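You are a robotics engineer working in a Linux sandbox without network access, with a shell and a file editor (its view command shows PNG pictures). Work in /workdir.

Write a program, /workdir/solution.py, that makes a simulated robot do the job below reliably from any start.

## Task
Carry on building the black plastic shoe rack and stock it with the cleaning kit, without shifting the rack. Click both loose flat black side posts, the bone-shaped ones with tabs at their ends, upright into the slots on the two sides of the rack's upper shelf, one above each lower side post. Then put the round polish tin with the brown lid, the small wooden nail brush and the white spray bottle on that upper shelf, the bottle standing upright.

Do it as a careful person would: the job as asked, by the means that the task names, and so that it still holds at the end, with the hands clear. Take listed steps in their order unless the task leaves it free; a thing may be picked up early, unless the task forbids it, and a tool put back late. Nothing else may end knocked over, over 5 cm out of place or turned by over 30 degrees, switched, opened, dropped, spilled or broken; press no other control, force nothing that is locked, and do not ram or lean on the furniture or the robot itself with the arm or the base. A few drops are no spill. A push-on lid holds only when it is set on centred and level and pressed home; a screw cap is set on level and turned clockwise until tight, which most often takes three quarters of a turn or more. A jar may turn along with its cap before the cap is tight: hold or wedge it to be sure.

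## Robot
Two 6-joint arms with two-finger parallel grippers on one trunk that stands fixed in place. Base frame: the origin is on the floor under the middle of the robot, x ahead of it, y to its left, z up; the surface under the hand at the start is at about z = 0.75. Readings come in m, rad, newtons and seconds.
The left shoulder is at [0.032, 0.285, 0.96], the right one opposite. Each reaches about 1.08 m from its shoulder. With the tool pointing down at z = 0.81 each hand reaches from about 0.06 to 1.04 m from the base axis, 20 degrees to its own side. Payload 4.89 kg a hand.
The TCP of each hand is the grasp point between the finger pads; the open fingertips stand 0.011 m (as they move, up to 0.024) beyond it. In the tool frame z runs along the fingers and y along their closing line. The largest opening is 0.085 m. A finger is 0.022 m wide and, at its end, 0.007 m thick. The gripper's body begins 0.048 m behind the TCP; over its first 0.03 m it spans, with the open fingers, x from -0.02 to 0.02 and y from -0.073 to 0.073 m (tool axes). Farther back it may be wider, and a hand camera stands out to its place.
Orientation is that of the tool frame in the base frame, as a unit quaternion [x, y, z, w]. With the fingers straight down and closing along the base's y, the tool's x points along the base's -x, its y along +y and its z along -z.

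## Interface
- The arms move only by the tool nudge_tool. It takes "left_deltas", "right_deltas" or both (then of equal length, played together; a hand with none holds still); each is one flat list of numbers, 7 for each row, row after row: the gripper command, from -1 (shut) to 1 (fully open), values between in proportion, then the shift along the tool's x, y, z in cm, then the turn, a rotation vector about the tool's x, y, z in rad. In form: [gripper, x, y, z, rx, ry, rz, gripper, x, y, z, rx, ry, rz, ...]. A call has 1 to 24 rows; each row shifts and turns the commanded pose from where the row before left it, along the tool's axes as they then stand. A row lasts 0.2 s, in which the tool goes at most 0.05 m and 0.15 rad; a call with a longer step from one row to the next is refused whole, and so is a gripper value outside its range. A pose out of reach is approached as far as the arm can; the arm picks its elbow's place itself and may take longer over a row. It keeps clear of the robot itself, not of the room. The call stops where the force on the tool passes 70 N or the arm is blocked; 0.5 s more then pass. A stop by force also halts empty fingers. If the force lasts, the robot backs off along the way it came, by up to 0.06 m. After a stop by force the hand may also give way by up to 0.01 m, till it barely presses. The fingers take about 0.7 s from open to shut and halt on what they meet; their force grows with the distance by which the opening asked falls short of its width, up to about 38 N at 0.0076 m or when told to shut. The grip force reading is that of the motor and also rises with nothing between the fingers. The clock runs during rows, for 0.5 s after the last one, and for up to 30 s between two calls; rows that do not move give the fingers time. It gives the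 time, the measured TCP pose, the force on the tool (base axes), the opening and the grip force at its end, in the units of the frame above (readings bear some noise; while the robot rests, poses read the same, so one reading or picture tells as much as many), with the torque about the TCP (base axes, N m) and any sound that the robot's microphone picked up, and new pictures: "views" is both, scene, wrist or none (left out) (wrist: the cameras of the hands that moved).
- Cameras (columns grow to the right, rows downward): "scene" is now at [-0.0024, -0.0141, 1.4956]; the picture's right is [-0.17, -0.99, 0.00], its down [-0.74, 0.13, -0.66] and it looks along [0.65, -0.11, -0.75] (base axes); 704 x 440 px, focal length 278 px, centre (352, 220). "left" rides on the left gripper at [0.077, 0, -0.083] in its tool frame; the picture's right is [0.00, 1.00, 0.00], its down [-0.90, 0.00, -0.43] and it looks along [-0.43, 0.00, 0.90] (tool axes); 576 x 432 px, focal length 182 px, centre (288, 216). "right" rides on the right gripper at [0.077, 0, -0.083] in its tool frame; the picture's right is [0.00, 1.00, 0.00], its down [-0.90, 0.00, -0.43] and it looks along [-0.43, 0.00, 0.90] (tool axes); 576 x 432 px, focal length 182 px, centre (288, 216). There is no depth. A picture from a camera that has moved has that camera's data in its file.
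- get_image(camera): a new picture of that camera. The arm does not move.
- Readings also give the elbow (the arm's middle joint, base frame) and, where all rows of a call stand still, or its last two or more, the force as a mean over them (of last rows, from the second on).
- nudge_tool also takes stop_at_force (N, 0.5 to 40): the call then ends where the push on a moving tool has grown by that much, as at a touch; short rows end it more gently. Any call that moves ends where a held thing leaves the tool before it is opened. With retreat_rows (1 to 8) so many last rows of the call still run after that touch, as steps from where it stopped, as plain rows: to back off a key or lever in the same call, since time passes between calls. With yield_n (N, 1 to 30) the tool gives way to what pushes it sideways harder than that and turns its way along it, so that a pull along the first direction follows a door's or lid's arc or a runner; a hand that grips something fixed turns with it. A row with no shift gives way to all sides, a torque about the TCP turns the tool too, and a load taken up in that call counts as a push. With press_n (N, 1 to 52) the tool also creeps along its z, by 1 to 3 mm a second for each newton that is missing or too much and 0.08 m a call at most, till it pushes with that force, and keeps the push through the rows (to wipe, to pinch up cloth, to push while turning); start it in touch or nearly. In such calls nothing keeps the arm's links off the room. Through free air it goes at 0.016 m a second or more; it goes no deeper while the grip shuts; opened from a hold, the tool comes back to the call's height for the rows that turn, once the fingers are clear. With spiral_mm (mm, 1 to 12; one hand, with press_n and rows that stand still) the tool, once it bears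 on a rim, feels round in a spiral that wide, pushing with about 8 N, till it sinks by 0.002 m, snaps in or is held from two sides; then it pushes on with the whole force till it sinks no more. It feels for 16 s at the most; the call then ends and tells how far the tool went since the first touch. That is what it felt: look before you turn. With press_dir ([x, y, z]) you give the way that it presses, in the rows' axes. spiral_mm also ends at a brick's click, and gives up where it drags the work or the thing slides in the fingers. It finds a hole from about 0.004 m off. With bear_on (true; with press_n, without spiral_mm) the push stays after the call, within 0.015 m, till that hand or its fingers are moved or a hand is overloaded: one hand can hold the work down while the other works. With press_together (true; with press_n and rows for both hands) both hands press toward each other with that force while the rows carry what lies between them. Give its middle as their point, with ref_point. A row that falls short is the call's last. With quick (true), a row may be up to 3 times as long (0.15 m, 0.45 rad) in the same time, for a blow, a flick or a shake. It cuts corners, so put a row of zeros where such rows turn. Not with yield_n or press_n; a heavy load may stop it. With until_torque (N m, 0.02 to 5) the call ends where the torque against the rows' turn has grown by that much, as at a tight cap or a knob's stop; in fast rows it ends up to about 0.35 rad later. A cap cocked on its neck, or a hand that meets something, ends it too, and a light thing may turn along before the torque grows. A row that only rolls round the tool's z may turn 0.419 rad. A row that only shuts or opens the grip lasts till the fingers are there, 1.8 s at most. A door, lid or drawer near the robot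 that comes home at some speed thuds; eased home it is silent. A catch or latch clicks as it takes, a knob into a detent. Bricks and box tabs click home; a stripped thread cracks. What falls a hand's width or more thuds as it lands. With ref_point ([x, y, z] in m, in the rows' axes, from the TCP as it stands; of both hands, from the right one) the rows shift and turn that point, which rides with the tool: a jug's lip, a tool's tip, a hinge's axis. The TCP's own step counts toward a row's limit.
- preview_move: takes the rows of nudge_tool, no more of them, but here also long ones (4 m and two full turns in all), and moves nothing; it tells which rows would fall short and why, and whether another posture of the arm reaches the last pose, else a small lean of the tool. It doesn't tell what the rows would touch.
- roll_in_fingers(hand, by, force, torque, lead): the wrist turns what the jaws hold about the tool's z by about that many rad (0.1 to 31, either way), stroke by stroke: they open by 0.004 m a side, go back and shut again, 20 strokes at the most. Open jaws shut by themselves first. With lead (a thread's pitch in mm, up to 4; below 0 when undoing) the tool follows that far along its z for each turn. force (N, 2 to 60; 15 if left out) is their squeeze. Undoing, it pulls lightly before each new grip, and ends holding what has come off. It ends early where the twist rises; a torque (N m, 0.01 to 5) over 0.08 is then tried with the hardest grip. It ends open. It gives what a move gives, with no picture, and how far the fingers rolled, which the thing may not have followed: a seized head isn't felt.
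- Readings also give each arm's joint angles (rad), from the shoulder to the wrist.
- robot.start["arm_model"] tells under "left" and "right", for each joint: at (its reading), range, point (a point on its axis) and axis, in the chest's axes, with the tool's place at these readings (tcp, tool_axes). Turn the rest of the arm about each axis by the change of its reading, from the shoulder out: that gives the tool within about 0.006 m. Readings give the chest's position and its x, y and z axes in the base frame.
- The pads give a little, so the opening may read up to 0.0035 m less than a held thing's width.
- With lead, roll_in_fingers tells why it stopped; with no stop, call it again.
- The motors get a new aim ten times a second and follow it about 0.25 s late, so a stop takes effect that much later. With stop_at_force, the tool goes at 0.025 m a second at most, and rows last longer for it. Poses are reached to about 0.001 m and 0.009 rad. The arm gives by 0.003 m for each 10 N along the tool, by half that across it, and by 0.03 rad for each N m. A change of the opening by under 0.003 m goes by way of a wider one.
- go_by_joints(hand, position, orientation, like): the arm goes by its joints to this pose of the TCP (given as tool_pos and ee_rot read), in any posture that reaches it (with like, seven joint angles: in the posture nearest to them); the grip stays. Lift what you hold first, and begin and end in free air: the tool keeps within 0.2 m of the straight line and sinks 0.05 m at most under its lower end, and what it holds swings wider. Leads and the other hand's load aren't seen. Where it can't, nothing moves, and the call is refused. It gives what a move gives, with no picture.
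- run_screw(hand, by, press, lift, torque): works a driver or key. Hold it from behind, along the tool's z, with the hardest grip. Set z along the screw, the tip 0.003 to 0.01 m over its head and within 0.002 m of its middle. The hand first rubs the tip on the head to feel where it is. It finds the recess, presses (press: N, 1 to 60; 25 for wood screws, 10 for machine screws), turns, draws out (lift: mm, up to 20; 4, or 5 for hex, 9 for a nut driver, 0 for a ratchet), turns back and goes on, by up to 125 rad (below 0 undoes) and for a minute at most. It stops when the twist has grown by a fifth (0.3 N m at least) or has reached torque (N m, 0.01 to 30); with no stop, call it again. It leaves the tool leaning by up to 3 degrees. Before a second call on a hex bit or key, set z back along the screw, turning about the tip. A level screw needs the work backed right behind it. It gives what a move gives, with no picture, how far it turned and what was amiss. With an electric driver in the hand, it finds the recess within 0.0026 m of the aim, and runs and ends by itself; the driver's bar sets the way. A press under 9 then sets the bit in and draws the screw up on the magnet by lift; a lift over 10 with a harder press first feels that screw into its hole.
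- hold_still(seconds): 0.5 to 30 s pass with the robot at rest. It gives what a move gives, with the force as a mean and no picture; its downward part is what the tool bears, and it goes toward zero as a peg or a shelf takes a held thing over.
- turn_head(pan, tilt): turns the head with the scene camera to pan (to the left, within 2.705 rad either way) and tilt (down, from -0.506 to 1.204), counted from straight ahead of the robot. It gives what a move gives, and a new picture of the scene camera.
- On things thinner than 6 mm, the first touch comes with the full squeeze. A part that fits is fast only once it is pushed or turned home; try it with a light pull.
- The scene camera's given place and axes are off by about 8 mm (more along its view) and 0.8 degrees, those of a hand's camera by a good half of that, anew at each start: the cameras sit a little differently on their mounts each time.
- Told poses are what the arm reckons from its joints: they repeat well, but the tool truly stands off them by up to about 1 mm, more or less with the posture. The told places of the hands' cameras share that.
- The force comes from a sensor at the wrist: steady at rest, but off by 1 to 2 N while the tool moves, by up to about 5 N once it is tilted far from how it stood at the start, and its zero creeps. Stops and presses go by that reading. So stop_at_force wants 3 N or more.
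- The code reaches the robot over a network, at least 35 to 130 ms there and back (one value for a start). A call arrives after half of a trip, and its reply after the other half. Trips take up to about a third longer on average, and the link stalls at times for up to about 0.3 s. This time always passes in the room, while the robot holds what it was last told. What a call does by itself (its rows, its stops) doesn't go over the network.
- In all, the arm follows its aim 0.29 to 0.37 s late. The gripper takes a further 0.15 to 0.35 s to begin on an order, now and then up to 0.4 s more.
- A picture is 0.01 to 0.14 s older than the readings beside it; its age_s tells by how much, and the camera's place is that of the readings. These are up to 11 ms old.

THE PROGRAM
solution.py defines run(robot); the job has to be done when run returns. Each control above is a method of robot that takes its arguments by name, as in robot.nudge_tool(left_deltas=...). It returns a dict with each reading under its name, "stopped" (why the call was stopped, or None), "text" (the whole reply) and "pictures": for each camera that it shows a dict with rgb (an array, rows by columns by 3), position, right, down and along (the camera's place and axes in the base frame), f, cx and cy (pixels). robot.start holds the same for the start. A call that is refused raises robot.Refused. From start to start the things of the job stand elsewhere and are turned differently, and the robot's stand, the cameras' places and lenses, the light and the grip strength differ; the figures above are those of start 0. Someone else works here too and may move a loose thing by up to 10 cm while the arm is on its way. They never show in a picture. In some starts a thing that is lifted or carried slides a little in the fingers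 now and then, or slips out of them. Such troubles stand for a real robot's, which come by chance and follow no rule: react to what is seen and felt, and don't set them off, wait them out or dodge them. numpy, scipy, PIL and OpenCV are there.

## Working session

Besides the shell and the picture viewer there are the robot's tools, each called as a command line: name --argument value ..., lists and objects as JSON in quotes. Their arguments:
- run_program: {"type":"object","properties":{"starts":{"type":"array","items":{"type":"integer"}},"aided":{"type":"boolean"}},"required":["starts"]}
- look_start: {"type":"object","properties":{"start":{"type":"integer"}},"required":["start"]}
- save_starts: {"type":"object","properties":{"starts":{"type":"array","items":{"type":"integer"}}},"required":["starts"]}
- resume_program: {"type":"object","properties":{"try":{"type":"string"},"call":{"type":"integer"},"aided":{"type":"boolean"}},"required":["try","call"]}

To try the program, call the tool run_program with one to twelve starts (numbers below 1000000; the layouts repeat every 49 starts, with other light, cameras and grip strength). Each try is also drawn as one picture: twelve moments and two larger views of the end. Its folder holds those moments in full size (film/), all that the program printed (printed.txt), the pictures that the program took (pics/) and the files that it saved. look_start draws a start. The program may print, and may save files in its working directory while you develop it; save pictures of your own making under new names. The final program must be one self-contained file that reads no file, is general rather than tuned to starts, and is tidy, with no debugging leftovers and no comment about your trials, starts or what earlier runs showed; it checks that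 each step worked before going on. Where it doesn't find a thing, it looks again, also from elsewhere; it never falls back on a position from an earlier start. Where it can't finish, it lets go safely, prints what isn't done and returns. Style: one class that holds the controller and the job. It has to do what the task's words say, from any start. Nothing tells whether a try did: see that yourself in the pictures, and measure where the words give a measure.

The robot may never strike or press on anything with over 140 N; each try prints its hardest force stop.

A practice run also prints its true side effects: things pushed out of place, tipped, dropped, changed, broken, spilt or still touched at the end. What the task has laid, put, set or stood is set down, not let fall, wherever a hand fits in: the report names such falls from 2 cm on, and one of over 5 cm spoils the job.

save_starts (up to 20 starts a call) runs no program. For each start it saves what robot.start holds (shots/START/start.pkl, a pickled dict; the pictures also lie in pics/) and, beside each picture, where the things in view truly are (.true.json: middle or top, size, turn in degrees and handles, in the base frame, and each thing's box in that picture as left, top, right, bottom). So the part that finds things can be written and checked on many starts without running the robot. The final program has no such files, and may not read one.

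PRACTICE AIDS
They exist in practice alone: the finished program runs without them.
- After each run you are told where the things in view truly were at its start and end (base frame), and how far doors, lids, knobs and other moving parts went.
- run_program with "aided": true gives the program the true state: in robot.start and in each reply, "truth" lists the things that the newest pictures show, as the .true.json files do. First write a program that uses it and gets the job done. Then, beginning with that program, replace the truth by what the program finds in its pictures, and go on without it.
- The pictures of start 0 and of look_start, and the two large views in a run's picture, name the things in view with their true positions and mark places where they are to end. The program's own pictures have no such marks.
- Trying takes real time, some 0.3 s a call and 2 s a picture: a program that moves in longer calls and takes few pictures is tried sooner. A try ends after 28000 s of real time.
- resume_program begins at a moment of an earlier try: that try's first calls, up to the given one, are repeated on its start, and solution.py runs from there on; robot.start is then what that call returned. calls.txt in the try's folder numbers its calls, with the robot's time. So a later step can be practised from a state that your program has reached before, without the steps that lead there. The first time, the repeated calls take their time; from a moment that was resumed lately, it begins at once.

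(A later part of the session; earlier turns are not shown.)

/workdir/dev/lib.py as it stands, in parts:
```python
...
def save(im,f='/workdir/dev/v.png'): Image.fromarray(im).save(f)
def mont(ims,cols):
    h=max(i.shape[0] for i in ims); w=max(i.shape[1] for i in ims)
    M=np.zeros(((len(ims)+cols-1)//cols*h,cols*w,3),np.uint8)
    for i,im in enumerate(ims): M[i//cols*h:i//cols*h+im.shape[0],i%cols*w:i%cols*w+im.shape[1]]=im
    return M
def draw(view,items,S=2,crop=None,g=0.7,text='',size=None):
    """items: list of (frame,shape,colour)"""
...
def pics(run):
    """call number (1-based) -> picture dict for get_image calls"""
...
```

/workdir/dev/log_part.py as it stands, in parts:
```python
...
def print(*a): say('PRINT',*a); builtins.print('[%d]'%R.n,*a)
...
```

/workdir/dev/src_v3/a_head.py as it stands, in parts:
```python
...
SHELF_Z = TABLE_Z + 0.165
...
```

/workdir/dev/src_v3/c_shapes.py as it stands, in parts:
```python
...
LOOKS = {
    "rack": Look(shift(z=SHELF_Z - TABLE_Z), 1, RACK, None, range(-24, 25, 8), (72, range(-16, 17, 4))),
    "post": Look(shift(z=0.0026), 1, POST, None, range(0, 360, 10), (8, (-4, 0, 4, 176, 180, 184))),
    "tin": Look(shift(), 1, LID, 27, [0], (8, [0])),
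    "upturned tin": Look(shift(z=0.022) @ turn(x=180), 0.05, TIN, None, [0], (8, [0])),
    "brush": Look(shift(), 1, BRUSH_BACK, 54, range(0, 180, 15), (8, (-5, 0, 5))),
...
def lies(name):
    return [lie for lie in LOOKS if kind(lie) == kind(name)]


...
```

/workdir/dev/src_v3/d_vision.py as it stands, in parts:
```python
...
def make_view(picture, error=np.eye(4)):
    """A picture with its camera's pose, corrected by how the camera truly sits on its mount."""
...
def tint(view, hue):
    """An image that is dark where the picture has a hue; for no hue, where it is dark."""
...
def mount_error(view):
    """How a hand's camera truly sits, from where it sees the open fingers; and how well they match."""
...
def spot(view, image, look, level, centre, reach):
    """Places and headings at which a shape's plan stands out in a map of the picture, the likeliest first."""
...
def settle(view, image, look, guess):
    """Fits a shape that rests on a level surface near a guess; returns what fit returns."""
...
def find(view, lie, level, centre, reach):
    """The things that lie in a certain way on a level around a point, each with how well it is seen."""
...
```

View /workdir/dev/v.png

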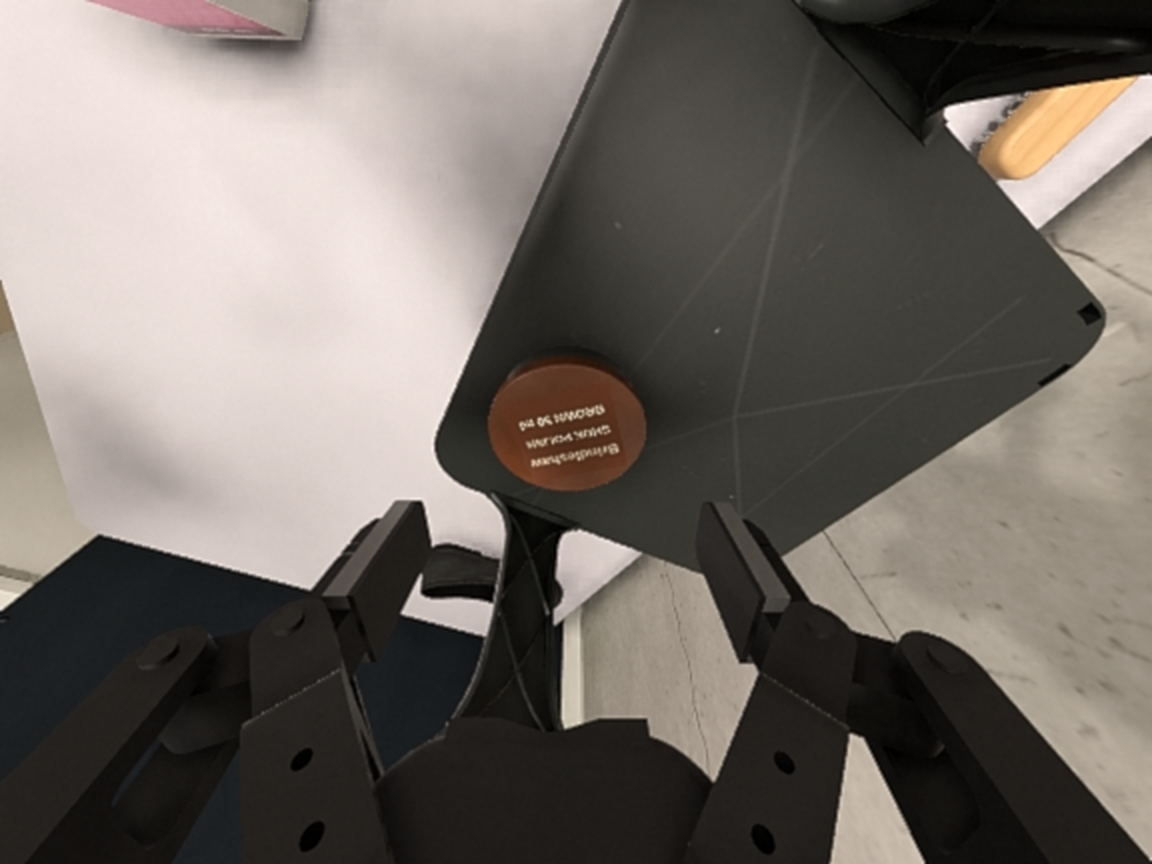

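```bash
cd /workdir; python3 -c "
from PIL import Image
a=Image.open('runs/027_start98/pics/113_left.png').resize((1152,864),Image.LANCZOS); a.save('dev/v.png')"; cat dev/src/c_shapes.py; cat dev/lib.py
```

```text
# ---------------------------------------------------------------- shapes
# A shape is a list of convex parts, each given by its corners.  The numbers here are millimetres.

def block(xs, ys, zs):
    return np.array(list(itertools.product(xs, ys, zs))) / 1000


def rounded(half_x, half_y, radius, zs, middle=0.0, steps=5):
    """The corners of a rectangle with round corners at some heights."""
    return np.vstack([block((middle + x, middle - x), (y, -y), zs)
                      for a in np.linspace(0, np.pi / 2, steps)
                      for x, y in [(half_x - radius * (1 - np.cos(a)), half_y - radius * (1 - np.sin(a)))]])


def disc(radius, zs, middle=0.0, steps=7):
    return np.unique(rounded(radius, radius, radius, zs, middle, steps).round(6), axis=0)


def ball_grid(xs, ys, zs, radius):
    return np.column_stack([block(xs, ys, zs), np.full(len(xs) * len(ys) * len(zs), radius / 1000)])


def move_grid(xs=(0,), ys=(0,), zs=(0,)):
    moves = np.tile(np.eye(4), (len(xs) * len(ys) * len(zs), 1, 1))
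    moves[:, :3, 3] = block(xs, ys, zs)
    return moves


# A post's origin lies in the plane of its tabs, with x toward the end that has two of them.
POST_WAIST = [(-65.4, 38.2), (-64, 38.4), (-60, 32.9), (-54, 27.2), (-47, 22.7), (-40, 19.9), (-30, 17.4),
              (-10, 15.7), (15, 15.6), (40, 16.3), (48, 18.2), (54, 20.9), (60, 26.2), (63.5, 33.2), (65.4, 33.2)]
POST = ([np.vstack([block([x], (-half, half), (0.9, 4.0)) for x, half in pair])
         for pair in zip(POST_WAIST, POST_WAIST[1:])]
        + [block((-78.6, -64), (y - 5.7, y + 5.7), (-1.6, 1.6)) for y in (-30.9, 0, 30.9)]
        + [block((64, 79.6), (y - 5.65, y + 5.65), (-1.6, 1.6)) for y in (-15.45, 15.45)])
POST_SHOULDER, TAB_LENGTH = 0.0654, 0.0142

TABLE = [block((-350, 350), (-600, 600), [0])]

# The rack's origin is the middle of its upper shelf; the slots of one side have their own origin.
RACK = [rounded(130, 125, 31, zs, middle=-1) for zs in ((-1.6, -16.2), (-148.7, -163.3))]
SLOTS = [block((x - 6.3, x + 6.3), (-2.55, 2.55), [0]) for x in (-15.45, 15.45)]
SLOT_PLACE = {hand: shift(-0.0546, 0.1197 * SIDE[hand], -0.0005) for hand in HANDS}
# Two stations of a post on its way in, in its seated frame: clear of the rack, and with the slots in sight.
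BESIDE_SLOTS, OVER_SLOTS = shift(x=-0.035, z=0.095), shift(x=-0.033, z=-0.009)
# Where the tabs feel for their slots, one after the other.
PROBES = np.vstack([move_grid(zs=(0, 1.6, -1.6, 3.2, -3.2)), move_grid(ys=(1.2, -1.2), zs=(0.8, -0.8))])

# The other things have their origin in the middle of their foot; the bottle's nozzle points along -x.
LID = [disc(37.5, (14, 22))]
TIN = LID + [disc(35, (0, 14))]
BRUSH_BACK = [np.vstack([rounded(46.7, 17.2, 11, (16, 31.7), steps=4), rounded(44, 14.5, 11, [34.4], steps=4)])]
BRISTLES = [rounded(39, 13, 6, (0, 16), steps=3)]
LABEL = [block((-29.6, 29.6), [-25.3], (14, 105.4))]
BOTTLE = [np.vstack([rounded(39.8, 25, 9, (4, 121), steps=3), disc(20, [164.5], 7.6, 4)]),
          disc(16, (164.5, 220), 7.6, 4),
          np.vstack([block((-46, 40), (-12, 12), [220]), block((-46, 32), (-12, 12), [244])]),
          block((-57, -45), (-9, 9), (223, 240))]

# Edges of the open gripper as its camera sees them, in the tool frame; the other finger mirrors them.
FINGER_EDGES = np.array([
    [7.0, -52.3, 8.5, 6.6, -52.1, 15.0], [7.9, -50.8, 12.7, 4.0, -46.0, 17.7],
    [6.0, -43.7, 13.8, -8.0, -43.6, 13.7], [-13.0, -43.75, 9.6, -12.5, -43.55, -21.9],
    [3.8, -58.65, -18.3, 4.7, -57.9, -7.5], [2.05, -74.3, -29.9, 4.4, -65.7, -29.3],
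    [10.85, -72.6, -61.25, 10.2, -76.15, -38.5], [7.83, -15.7, -46.55, 7.8, -8.8, -46.53],
    [7.85, -7.8, -46.7, 7.83, -1.3, -48.4]]).reshape(-1, 2, 3) / 1000

# For each kind of thing and each way in which it may lie: its pose over the place where it rests, how
# likely that is, the shape that shows, that shape's hue (none if it is dark), the headings at which it
# is looked for, and by what shift and turns a first guess may be off.
Look = collections.namedtuple("Look", "rest odds shape hue headings doubt")
LOOKS = {
    "rack": Look(shift(z=SHELF_Z - TABLE_Z), 1, RACK, None, range(-24, 25, 8), (72, range(-16, 17, 4))),
    "post": Look(shift(z=0.0026), 1, POST, None, range(0, 360, 10), (8, (-4, 0, 4, 176, 180, 184))),
    "tin": Look(shift(), 1, LID, 27, [0], (8, [0])),
    "upturned tin": Look(shift(z=0.022) @ turn(x=180), 0.05, TIN, None, [0], (8, [0])),
    "brush": Look(shift(), 1, BRUSH_BACK, 54, range(0, 180, 15), (8, (-5, 0, 5))),
    "upturned brush": Look(shift(z=0.0344) @ turn(x=180), 0.8, BRUSH_BACK, 54,
                           range(0, 180, 15), (18, (-5, 0, 5))),
    "sideways brush": Look(shift(y=0.0252, z=0.0172) @ turn(x=90), 0.7, BRUSH_BACK, 54,
                           range(0, 180, 15), (27, (-5, 0, 5))),
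    "bottle": Look(shift(), 1, LABEL, -19, range(0, 180, 30), (36, range(0, 360, 15))),
    "flat bottle": Look(shift(x=-0.0597, z=0.025) @ turn(z=-90) @ turn(x=-90), 0.6, LABEL, -19,
                        range(0, 180, 15), (8, (-5, 0, 5))),
    "sideways bottle": Look(shift(x=-0.0597, z=0.04) @ turn(y=90), 0.4, LABEL, -19,
                            range(0, 180, 30), (36, range(0, 360, 15))),
}

# How each is gripped: its width between the pads, the openings on the way to it and from it, the grip's
# sites over the place where it rests, the leans of the hand, and the turns of the hand that leave the
# thing sitting the same in the fingers, each with its cost.
Grip = collections.namedtuple("Grip", "width opening release sites leans turns")
ANY_TURN = dict.fromkeys(range(0, 360, 15), 0)
BRUSH_ENDS = [turn(z=half) @ shift(x=-0.036, z=0.029) for half in (0, 180)]
GRIPS = {
    "post": Grip((0.028, 0.052), 0.066, 0.06, [shift(x=0.015, z=0.0258)], [18], {0: 0}),
    "tin": Grip((0.068, 0.082), 0.085, 0.085, [shift(z=0.02)], (0, 12, 24, 33, -20, -35, -48), ANY_TURN),
    "upturned tin": Grip((0.064, 0.082), 0.085, 0.085, [shift(z=0.019)], (0, 12, -12), ANY_TURN),
    "brush": Grip((0.028, 0.042), 0.075, 0.055, [shift(z=0.029)], (0, 12, 24, 33, 42, -20, -35, -48),
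                  {half + skew: abs(skew) / 1500 for half in (0, 180) for skew in (0, -12, 12, -24, 24, -35, 35)}),
    "upturned brush": Grip((0.028, 0.042), 0.066, 0.055, BRUSH_ENDS, (8, 20, 32), {0: 0}),
    "sideways brush": Grip((0.026, 0.042), 0.066, 0.055, shift(y=0.008) @ BRUSH_ENDS, (8, 20, 32), {0: 0}),
    "bottle": Grip((0.019, 0.031), 0.07, 0.07, [shift(z=0.237)], (0, 20, 32, 44, -20, -32, -44), {0: 0, 180: 0}),
    "flat bottle": Grip((0.073, 0.083), 0.085, 0.085, [shift(x=0.025, z=0.027)], (-30, -10, 15), {0: 0}),
    "sideways bottle": Grip((0.044, 0.055), 0.075, 0.075, [shift(x=0.025, z=0.057)], (-30, -10, 15), {0: 0}),
}
# The grasp with which the other hand takes over a thing that was picked up the wrong way round.
RELAYS = {"tin": turn(z=90) @ shift(z=0.02) @ pointing(), "brush": shift(x=-0.012, z=0.029) @ pointing(lean=20)}

# What a hand holds: the thing's name, its pose in the tool frame, and how it lay when it was gripped.
Load = collections.namedtuple("Load", "name hold lie")

# Where each thing should go on the upper shelf, in the rack's frame.
SPOTS = {"tin": (-0.075, -0.042), "brush": (-0.012, 0.03), "bottle": (0.05, -0.045)}

# Boxes that a standing thing fills, and balls that enclose it when it is carried.
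BOXES = {
    "rack": [block((-131, 129), (-126, 126), (-165, 0))],
    "post": [block((-80, 80), (-39, 39), (-3, 5))],
    "tin": [block((-39, 39), (-27, 27), (0, 23)), block((-27, 27), (-39, 39), (0, 23))],
    "brush": [block((-48, 48), (-18, 18), (0, 34))],
    "bottle": [block((-40, 40), (-26, 26), (0, 170)), block((-58, 58), (-16, 16), (170, 246))],
}
BALLS = {
    "post": np.vstack([ball_grid((-70, 70), (-28, 0, 28), [0], 12), ball_grid((-40, 0, 40), [0], [0], 20)]),
    "tin": np.vstack([ball_grid((-19, 19), (-19, 19), [12], 14), ball_grid((-26, 26), [0], [12], 14),
                      ball_grid([0], (-26, 26), [12], 14)]),
    "brush": ball_grid((-31, -10, 10, 31), [0], [17], 20),
    "bottle": np.vstack([ball_grid((-15, 15), [0], (26, 65, 105, 140), 29),
                         ball_grid((-42, 0, 42), [0], (190, 230), 18)]),
}


def kind(name):
    return name.split()[-1]


def lies(name):
    return [lie for lie in LOOKS if kind(lie) == kind(name)]


def lie_of(name, frame):
    """The way of lying that a thing's pose comes nearest to."""
    return max(lies(name), key=lambda lie: LOOKS[lie].rest[2, :3] @ frame[2, :3])


def is_on_shelf(frame):
    return frame[2, 3] > SHELF_Z - 0.01


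def laid(frame, shape):
    return [apply(frame, part) for part in shape]


def second(pair):
    return pair[1]

import glob,pickle,os,sys
from PIL import Image
def load_src(*names):
    return ''.join(open('/workdir/dev/src/'+n).read() for n in names)
PARTS=[os.path.basename(f) for f in sorted(glob.glob('/workdir/dev/src/[a-z]_*.py'))]
exec(compile(load_src(*PARTS),'sol','exec'))
np.set_printoptions(precision=3,suppress=True,linewidth=170)
def L(f): return pickle.load(open(f,'rb'))
def datasets(): return {int(f.split('start')[1].split('/')[0]):L(f) for f in sorted(glob.glob('/workdir/runs/01[12]_start*/data.pkl'))}
def save(im,f='/workdir/dev/v.png'): Image.fromarray(im).save(f)
def mont(ims,cols):
    h=max(i.shape[0] for i in ims); w=max(i.shape[1] for i in ims)
    M=np.zeros(((len(ims)+cols-1)//cols*h,cols*w,3),np.uint8)
    for i,im in enumerate(ims): M[i//cols*h:i//cols*h+im.shape[0],i%cols*w:i%cols*w+im.shape[1]]=im
    return M
def draw(view,items,S=2,crop=None,g=0.7,text='',size=None):
    """items: list of (frame,shape,colour)"""
    im=(255*(np.clip(view['rgb'],0,255)/255)**g).astype(np.uint8)
    pts=[]
    for fr,sh,col in items:
        p,n=(outline if isinstance(sh,list) else edge_points)(view,fr,sh); pts.append((project(view,apply(fr,p)),col))
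    if crop=='auto':
        a=np.vstack([p for p,_ in pts]); c=(a.min(0)+a.max(0))/2; r=np.ptp(a,axis=0).max()/2*1.15+5
        crop=[int(c[0]-r),int(c[1]-r),int(c[0]-r)+int(2*r),int(c[1]-r)+int(2*r)]
    if crop is None: crop=[0,0,im.shape[1],im.shape[0]]
    if size: S=size/(crop[2]-crop[0])
    M=np.array([[S,0,(0.5-crop[0])*S-0.5],[0,S,(0.5-crop[1])*S-0.5]])
    im=cv2.warpAffine(im,M,(int(round((crop[2]-crop[0])*S)),int(round((crop[3]-crop[1])*S))),flags=cv2.INTER_CUBIC)
    for p,col in pts:
        for u in p@M[:,:2].T+M[:,2]:
            if np.abs(u).max()<1e4: cv2.circle(im,(int(round(u[0])),int(round(u[1]))),1 if S>2.5 else 0,col,-1)
    cv2.putText(im,text,(3,14),0,0.45,(255,0,0),1)
    return im
def rectify(view,frame,w,h,res,g=0.7):
    u=(np.arange(w)-w/2+0.5)*res; v=-(np.arange(h)-h/2+0.5)*res
    X=np.stack([*np.meshgrid(u,v),np.zeros((h,w))],-1); uv=project(view,apply(frame,X)).astype(np.float32)
    im=cv2.remap(view['rgb'],uv[...,0],uv[...,1],cv2.INTER_CUBIC)
    return (255*(np.clip(im,0,255)/255)**g).astype(np.uint8)
def grid(im,res,step=0.01):
    im=im.copy(); h,w=im.shape[:2]; ov=im.copy(); n=step/res
    for k in range(-40,41):
        x=int(round(w/2+k*n-0.5)); y=int(round(h/2-k*n-0.5)); c=(0,255,0) if k==0 else (255,0,0)
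        if 0<=x<w: cv2.line(ov,(x,0),(x,h),c,1); cv2.putText(im,str(int(round(k*step*1000))),(x+2,12),0,0.4,(255,255,0),1)
        if 0<=y<h: cv2.line(ov,(0,y),(w,y),c,1); cv2.putText(im,str(int(round(k*step*1000))),(2,y-2),0,0.4,(255,255,0),1)
    return cv2.addWeighted(im,0.75,ov,0.25,0)
def d6(a,b):
    D=inverse(a)@b; return np.concatenate([D[:3,3]*1000,np.degrees(rotvec(D))])
import json
def pics(run):
    """call number (1-based) -> picture dict for get_image calls"""
    log,st=L(run+'/log.pkl'); files=sorted(f for f in glob.glob(run+'/pics/*.png') if not os.path.basename(f).startswith('000'))
    out={}; i=0
    for n,(k,kw,r) in enumerate(log,1):
        for c,p in (r.get('pictures') or {}).items():
            f=files[i]; i+=1; assert c in f,(f,c)
            out[n]=dict(p,rgb=np.array(Image.open(f).convert('RGB')),file=f,hand=c)
    return log,out
```

View /workdir/dev/v.png

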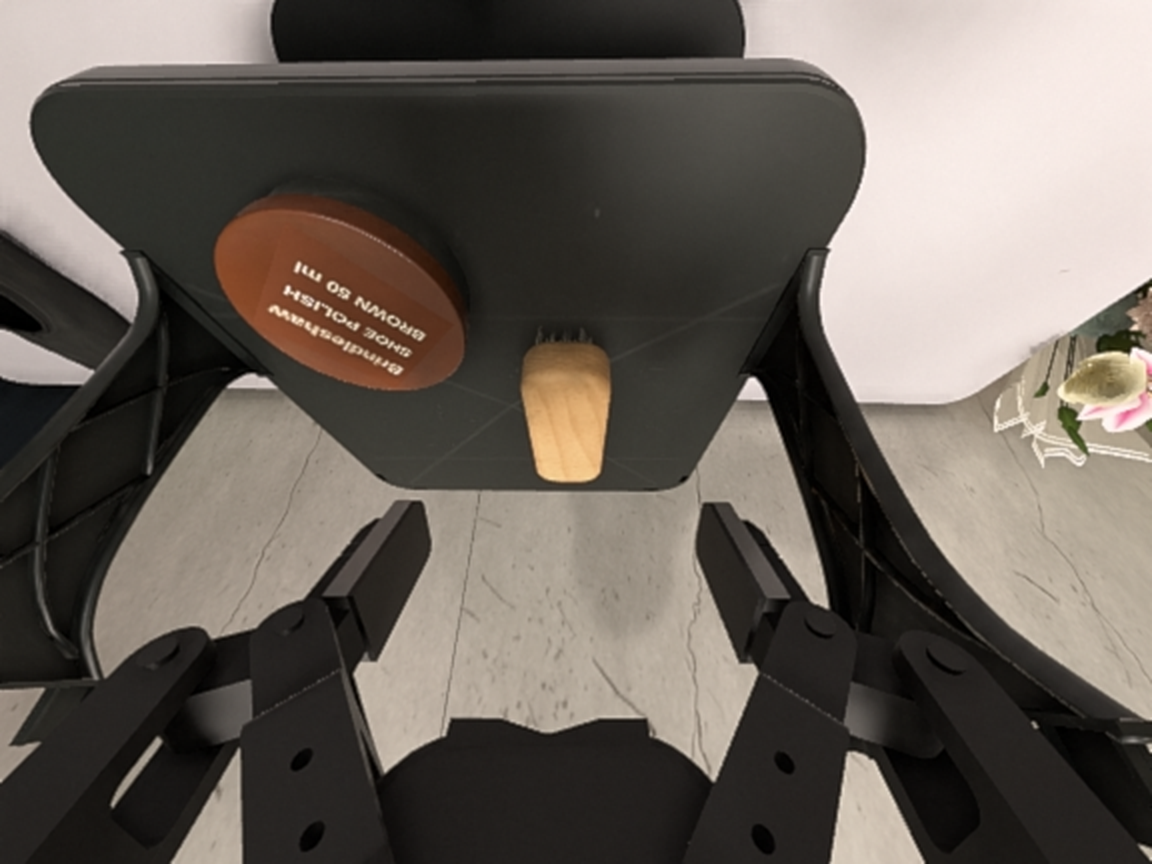

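```bash
cd /workdir/dev; cat > t52.py <<'E'
from lib import *
import re
rows=[]
for run in sorted(glob.glob('/workdir/runs/02[3-7]_start*')):
    try: log,P=pics(run)
    except Exception as e: print(run,e); continue
    tr=open(run+'/trace.txt').read()
    for m in re.finditer(r'\[(\d+) \d+s\] close brush \(([-\d.]+) ([-\d.]+) (9[\d.]+) ',tr):
        n=int(m.group(1)); n=max(k for k in P if k<=n)
        v=make_view(P[n]); c=np.array([float(m.group(2)),float(m.group(3))])/1000
        out=[]
        for lie in lies('brush'):
            s=find(v,lie,SHELF_Z,c,0.06)
            out.append(max([q for f,q in s],default=0))
        print(run[-11:],n,np.round(out,2), '<<<' if out[0]<1.3*max(out[1:]) else '',flush=True)
E
python3 t52.py
```

```text
023_start46 86 [2.64 0.   0.54] 
023_start47 85 [3.75 0.   0.  ] 
023_start50 87 [3.64 0.   0.88] 
023_start52 86 [2.85 0.   0.  ] 
023_start56 90 [4.34 0.   0.39] 
023_start58 85 [3.16 0.   0.  ] 
023_start60 89 [5.92 0.61 1.29] 
023_start64 85 [4.99 0.   0.77] 
023_start97 101 [2.47 0.   0.  ] 
24_start103 128 [0 0 0] 
24_start111 102 [1.84 0.   0.58] 
024_start51 88 [4.99 0.   0.  ] 
024_start53 86 [4.84 0.   0.68] 
024_start55 90 [5.3  0.   0.72] 
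024_start57 89 [5.2  0.   0.61] 
024_start59 86 [5.36 0.   0.66] 
024_start63 86 [4.81 0.   0.69] 
024_start65 88 [5.08 0.   0.39] 
024_start66 87 [6.1  0.   0.62] 
024_start93 99 [2.91 0.   0.  ] 
25_start110 87 [4.01 0.   0.  ] 
025_start67 86 [2.83 0.   0.  ] 
025_start68 96 [3.15 0.   0.46] 
025_start69 88 [5.05 0.   0.  ] 
025_start70 100 [0 0 0] 
025_start71 87 [5.53 0.   0.  ] 
025_start72 85 [4.54 0.   0.  ] 
025_start73 88 [3.43 0.   0.81] 
025_start74 98 [5.5  0.   0.59] 
025_start75 85 [5.05 0.   0.  ] 
025_start76 89 [6.08 0.   1.16] 
025_start77 85 [4.89 0.   0.  ] 
026_start78 89 [2.53 0.   0.47] 
026_start79 85 [0.   0.   0.52] <<<
026_start80 85 [4.9 0.  0. ] 
026_start81 101 [2.77 1.43 0.  ] 
026_start82 96 [0.   0.   0.57] <<<
026_start83 85 [0 0 0] 
026_start85 86 [5.2 0.  0. ] 
026_start86 92 [0 0 0] 
026_start87 85 [3.51 0.   0.  ] 
026_start88 85 [4.81 0.   0.  ] 
026_start89 105 [5.93 0.   0.  ] 
27_start100 114 [3.27 0.   0.66] 
27_start101 139 [2.59 0.   0.  ] 
27_start102 86 [5.3  0.   0.54] 
27_start133 85 [5.44 0.   0.  ] 
027_start90 87 [4.1  0.   0.63] 
027_start91 85 [4.21 0.   0.  ] 
027_start92 85 [4.29 0.   0.  ] 
027_start94 86 [4.84 0.   0.53] 
027_start95 85 [4.2 0.  0. ] 
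027_start96 87 [3.67 0.   0.49] 
027_start98 88 [0.   0.   0.42] <<<
027_start98 97 [5.3 0.  0. ] 
027_start98 108 [5.15 0.   0.92] 
027_start99 85 [4.4 0.  0. ] 
```

```bash
cd /workdir/dev; cat > t53.py <<'E'
from lib import *
import re
ims=[]
for run in sorted(glob.glob('/workdir/runs/02[3-7]_start*')):
    try: log,P=pics(run)
    except Exception as e: print(run,e); continue
    tr=open(run+'/trace.txt').read()
    first={}
    for m in re.finditer(r'\[(\d+) \d+s\] close (brush|tin) \(([-\d.]+) ([-\d.]+) (9[\d.]+) ',tr):
        n=int(m.group(1)); n=max(k for k in P if k<=n); what=m.group(2)
        h=P[n]['hand']
        if h not in first:
            best=(np.eye(4),0)
            for k in sorted(P):
                if P[k]['hand']==h and log[k-1][2].get(h+'_opening',0.085)>0.084 and best[1]<0.95 and k<=n:
                    best=max(best,mount_error(make_view(P[k])),key=second)
            first[h]=best[0]
        v=make_view(P[n],first[h]); c=np.array([float(m.group(3)),float(m.group(4))])/1000
        look=LOOKS[what]; image=tint(v,look.hue)
        fits=[settle(v,image,look,g) for g in spot(v,image,look,SHELF_Z,c,0.06)]
        f=max(fits,key=second) if fits else (None,0,0)
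        print(run[-11:],n,what,np.round(f[1:],2),'<<<' if f[1]<0.85 else '',flush=True)
        if f[1]<0.85 and fits: ims.append(draw(v,[(f[0],look.shape,(0,255,0))],crop='auto',size=300,text=run[-11:]+' %.2f'%f[1]))
save(mont(ims[:15],5))
E
python3 t53.py | awk '{ if ($NF=="<<<") print; n++ } END {print n}'
```

```text
023_start58 85 brush [0.85 1.  ] <<<
27_start100 114 brush [0.82 1.  ] <<<
027_start96 87 brush [0.83 1.  ] <<<
027_start98 88 brush [0.74 1.  ] <<<
133
```

View /workdir/dev/v.png

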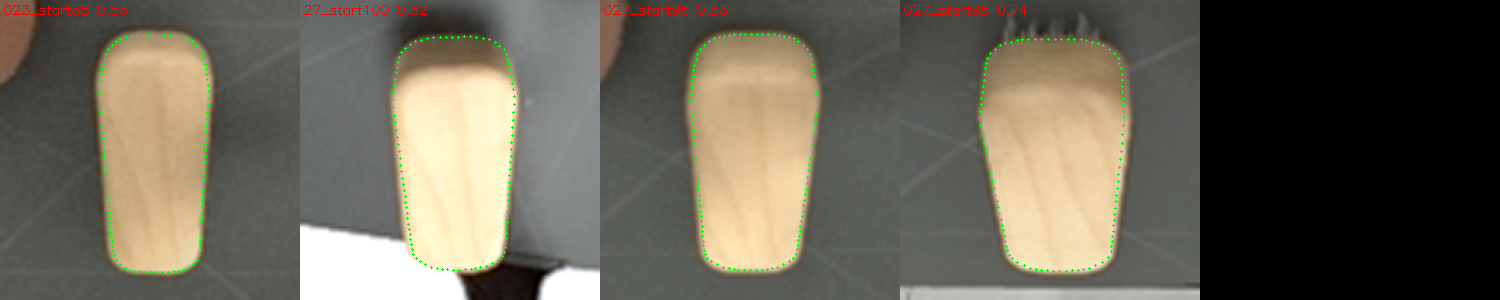

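```bash
cd /workdir/dev; cat t43.py; echo ------; cat t46.py; cat ed.py
```

```text
from lib import *
def load_view(info):
    v=make_view(dict(info['pic'],rgb=np.array(Image.open(info['file']).convert('RGB'))),info['mount'])
    v['hidden']=np.uint8(255*np.unpackbits(info['hidden']).reshape(v['hidden'].shape)); return v
class R: start={}
def mk(rec):
    j=ShoeRackJob(R()); b=rec['before']; j.things,j.done,j.upset,j.table=dict(b['things']),list(b['done']),set(b['upset']),b['table']; return j
def one(run):
    recs=L(run+'/views.pkl'); rows=[]
    conf=collections.defaultdict(list)
    for r in recs:
        if r['kind']=='close' and r['new'] is not None: conf[kind(r['name'])]+=[r['new'],r['old']]
    for r in recs:
        if r['kind']!='survey' or len(r['before']['done'])<2: continue
        j=mk(r); done=j.done
        for info in r['views'][-2:]:
            v=load_view(info)
            for what in SPOTS:
                for where,ss in (('table',j.on_table(v,what)),('shelf',j.on_shelf(v,what))):
                    for F,q in ss:
                        d=min([distance(F,G) for G in conf[what]] or [-1])
                        rows.append((os.path.basename(run),info['n'],r['n'],what,lie_of(what,F),where,what in done,round(q,2),round(d*1000),np.round(F[:2,3],3).tolist()))
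                if what in done: rows.append((os.path.basename(run),info['n'],r['n'],what,'','expected',True,0,0,0))
    return rows
if __name__=='__main__':
    from multiprocessing import Pool
    runs=[os.path.dirname(f) for f in sorted(glob.glob('/workdir/runs/*/views.pkl')) if 'start61' not in f or 1]
    with Pool(2) as p: rows=sum(p.map(one,runs,1),[])
    pickle.dump(rows,open('sight.pkl','wb'))
------
from t43 import *
def one(run):
    out=[]
    for r in L(run+'/views.pkl'):
        j=mk(r); j.mounts={}
        if r['kind']=='survey':
            if 'start61' in run and r['n']>100: continue
            vs=[load_view(i) for i in r['views']]; done=list(j.done)
            f=j.take_stock(vs,vs,collections.defaultdict(list))
            d={n:round(distance(j.things[n],F)*1000) for n,F in r['things'].items() if n in j.things and (distance(j.things[n],F)>.002)}
            if d or j.done!=done or r['found']-f: out.append((r['n'],d,done,j.done,r['found']-f))
        elif r['name']=='bottle' and 'views' in r:
            F,f,s=fit_bottle(load_view(r['views'][0]),r['old'])
            if r['new'] is None or distance(F,r['new'])>.002: out.append((r['n'],'bottle',round(f,2),d6(r['old'],F)[[0,1,5]],None if r['new'] is None else d6(r['old'],r['new'])[[0,1,5]]))
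    return os.path.basename(run),out
if __name__=='__main__':
    from multiprocessing import Pool
    with Pool(2) as p:
        for n,o in p.imap(one,[os.path.dirname(f) for f in sorted(glob.glob('/workdir/runs/*/views.pkl'))]):
            for x in o: print(n,*x,flush=True)
def sub(f,a,b):
    s=open('/workdir/dev/src/'+f).read(); assert s.count(a)==1,(f,a,s.count(a)); open('/workdir/dev/src/'+f,'w').write(s.replace(a,b))
def between(f,a,b,new):
    s=open('/workdir/dev/src/'+f).read(); i=s.index(a); j=s.index(b,i); open('/workdir/dev/src/'+f,'w').write(s[:i]+new+s[j:])
```

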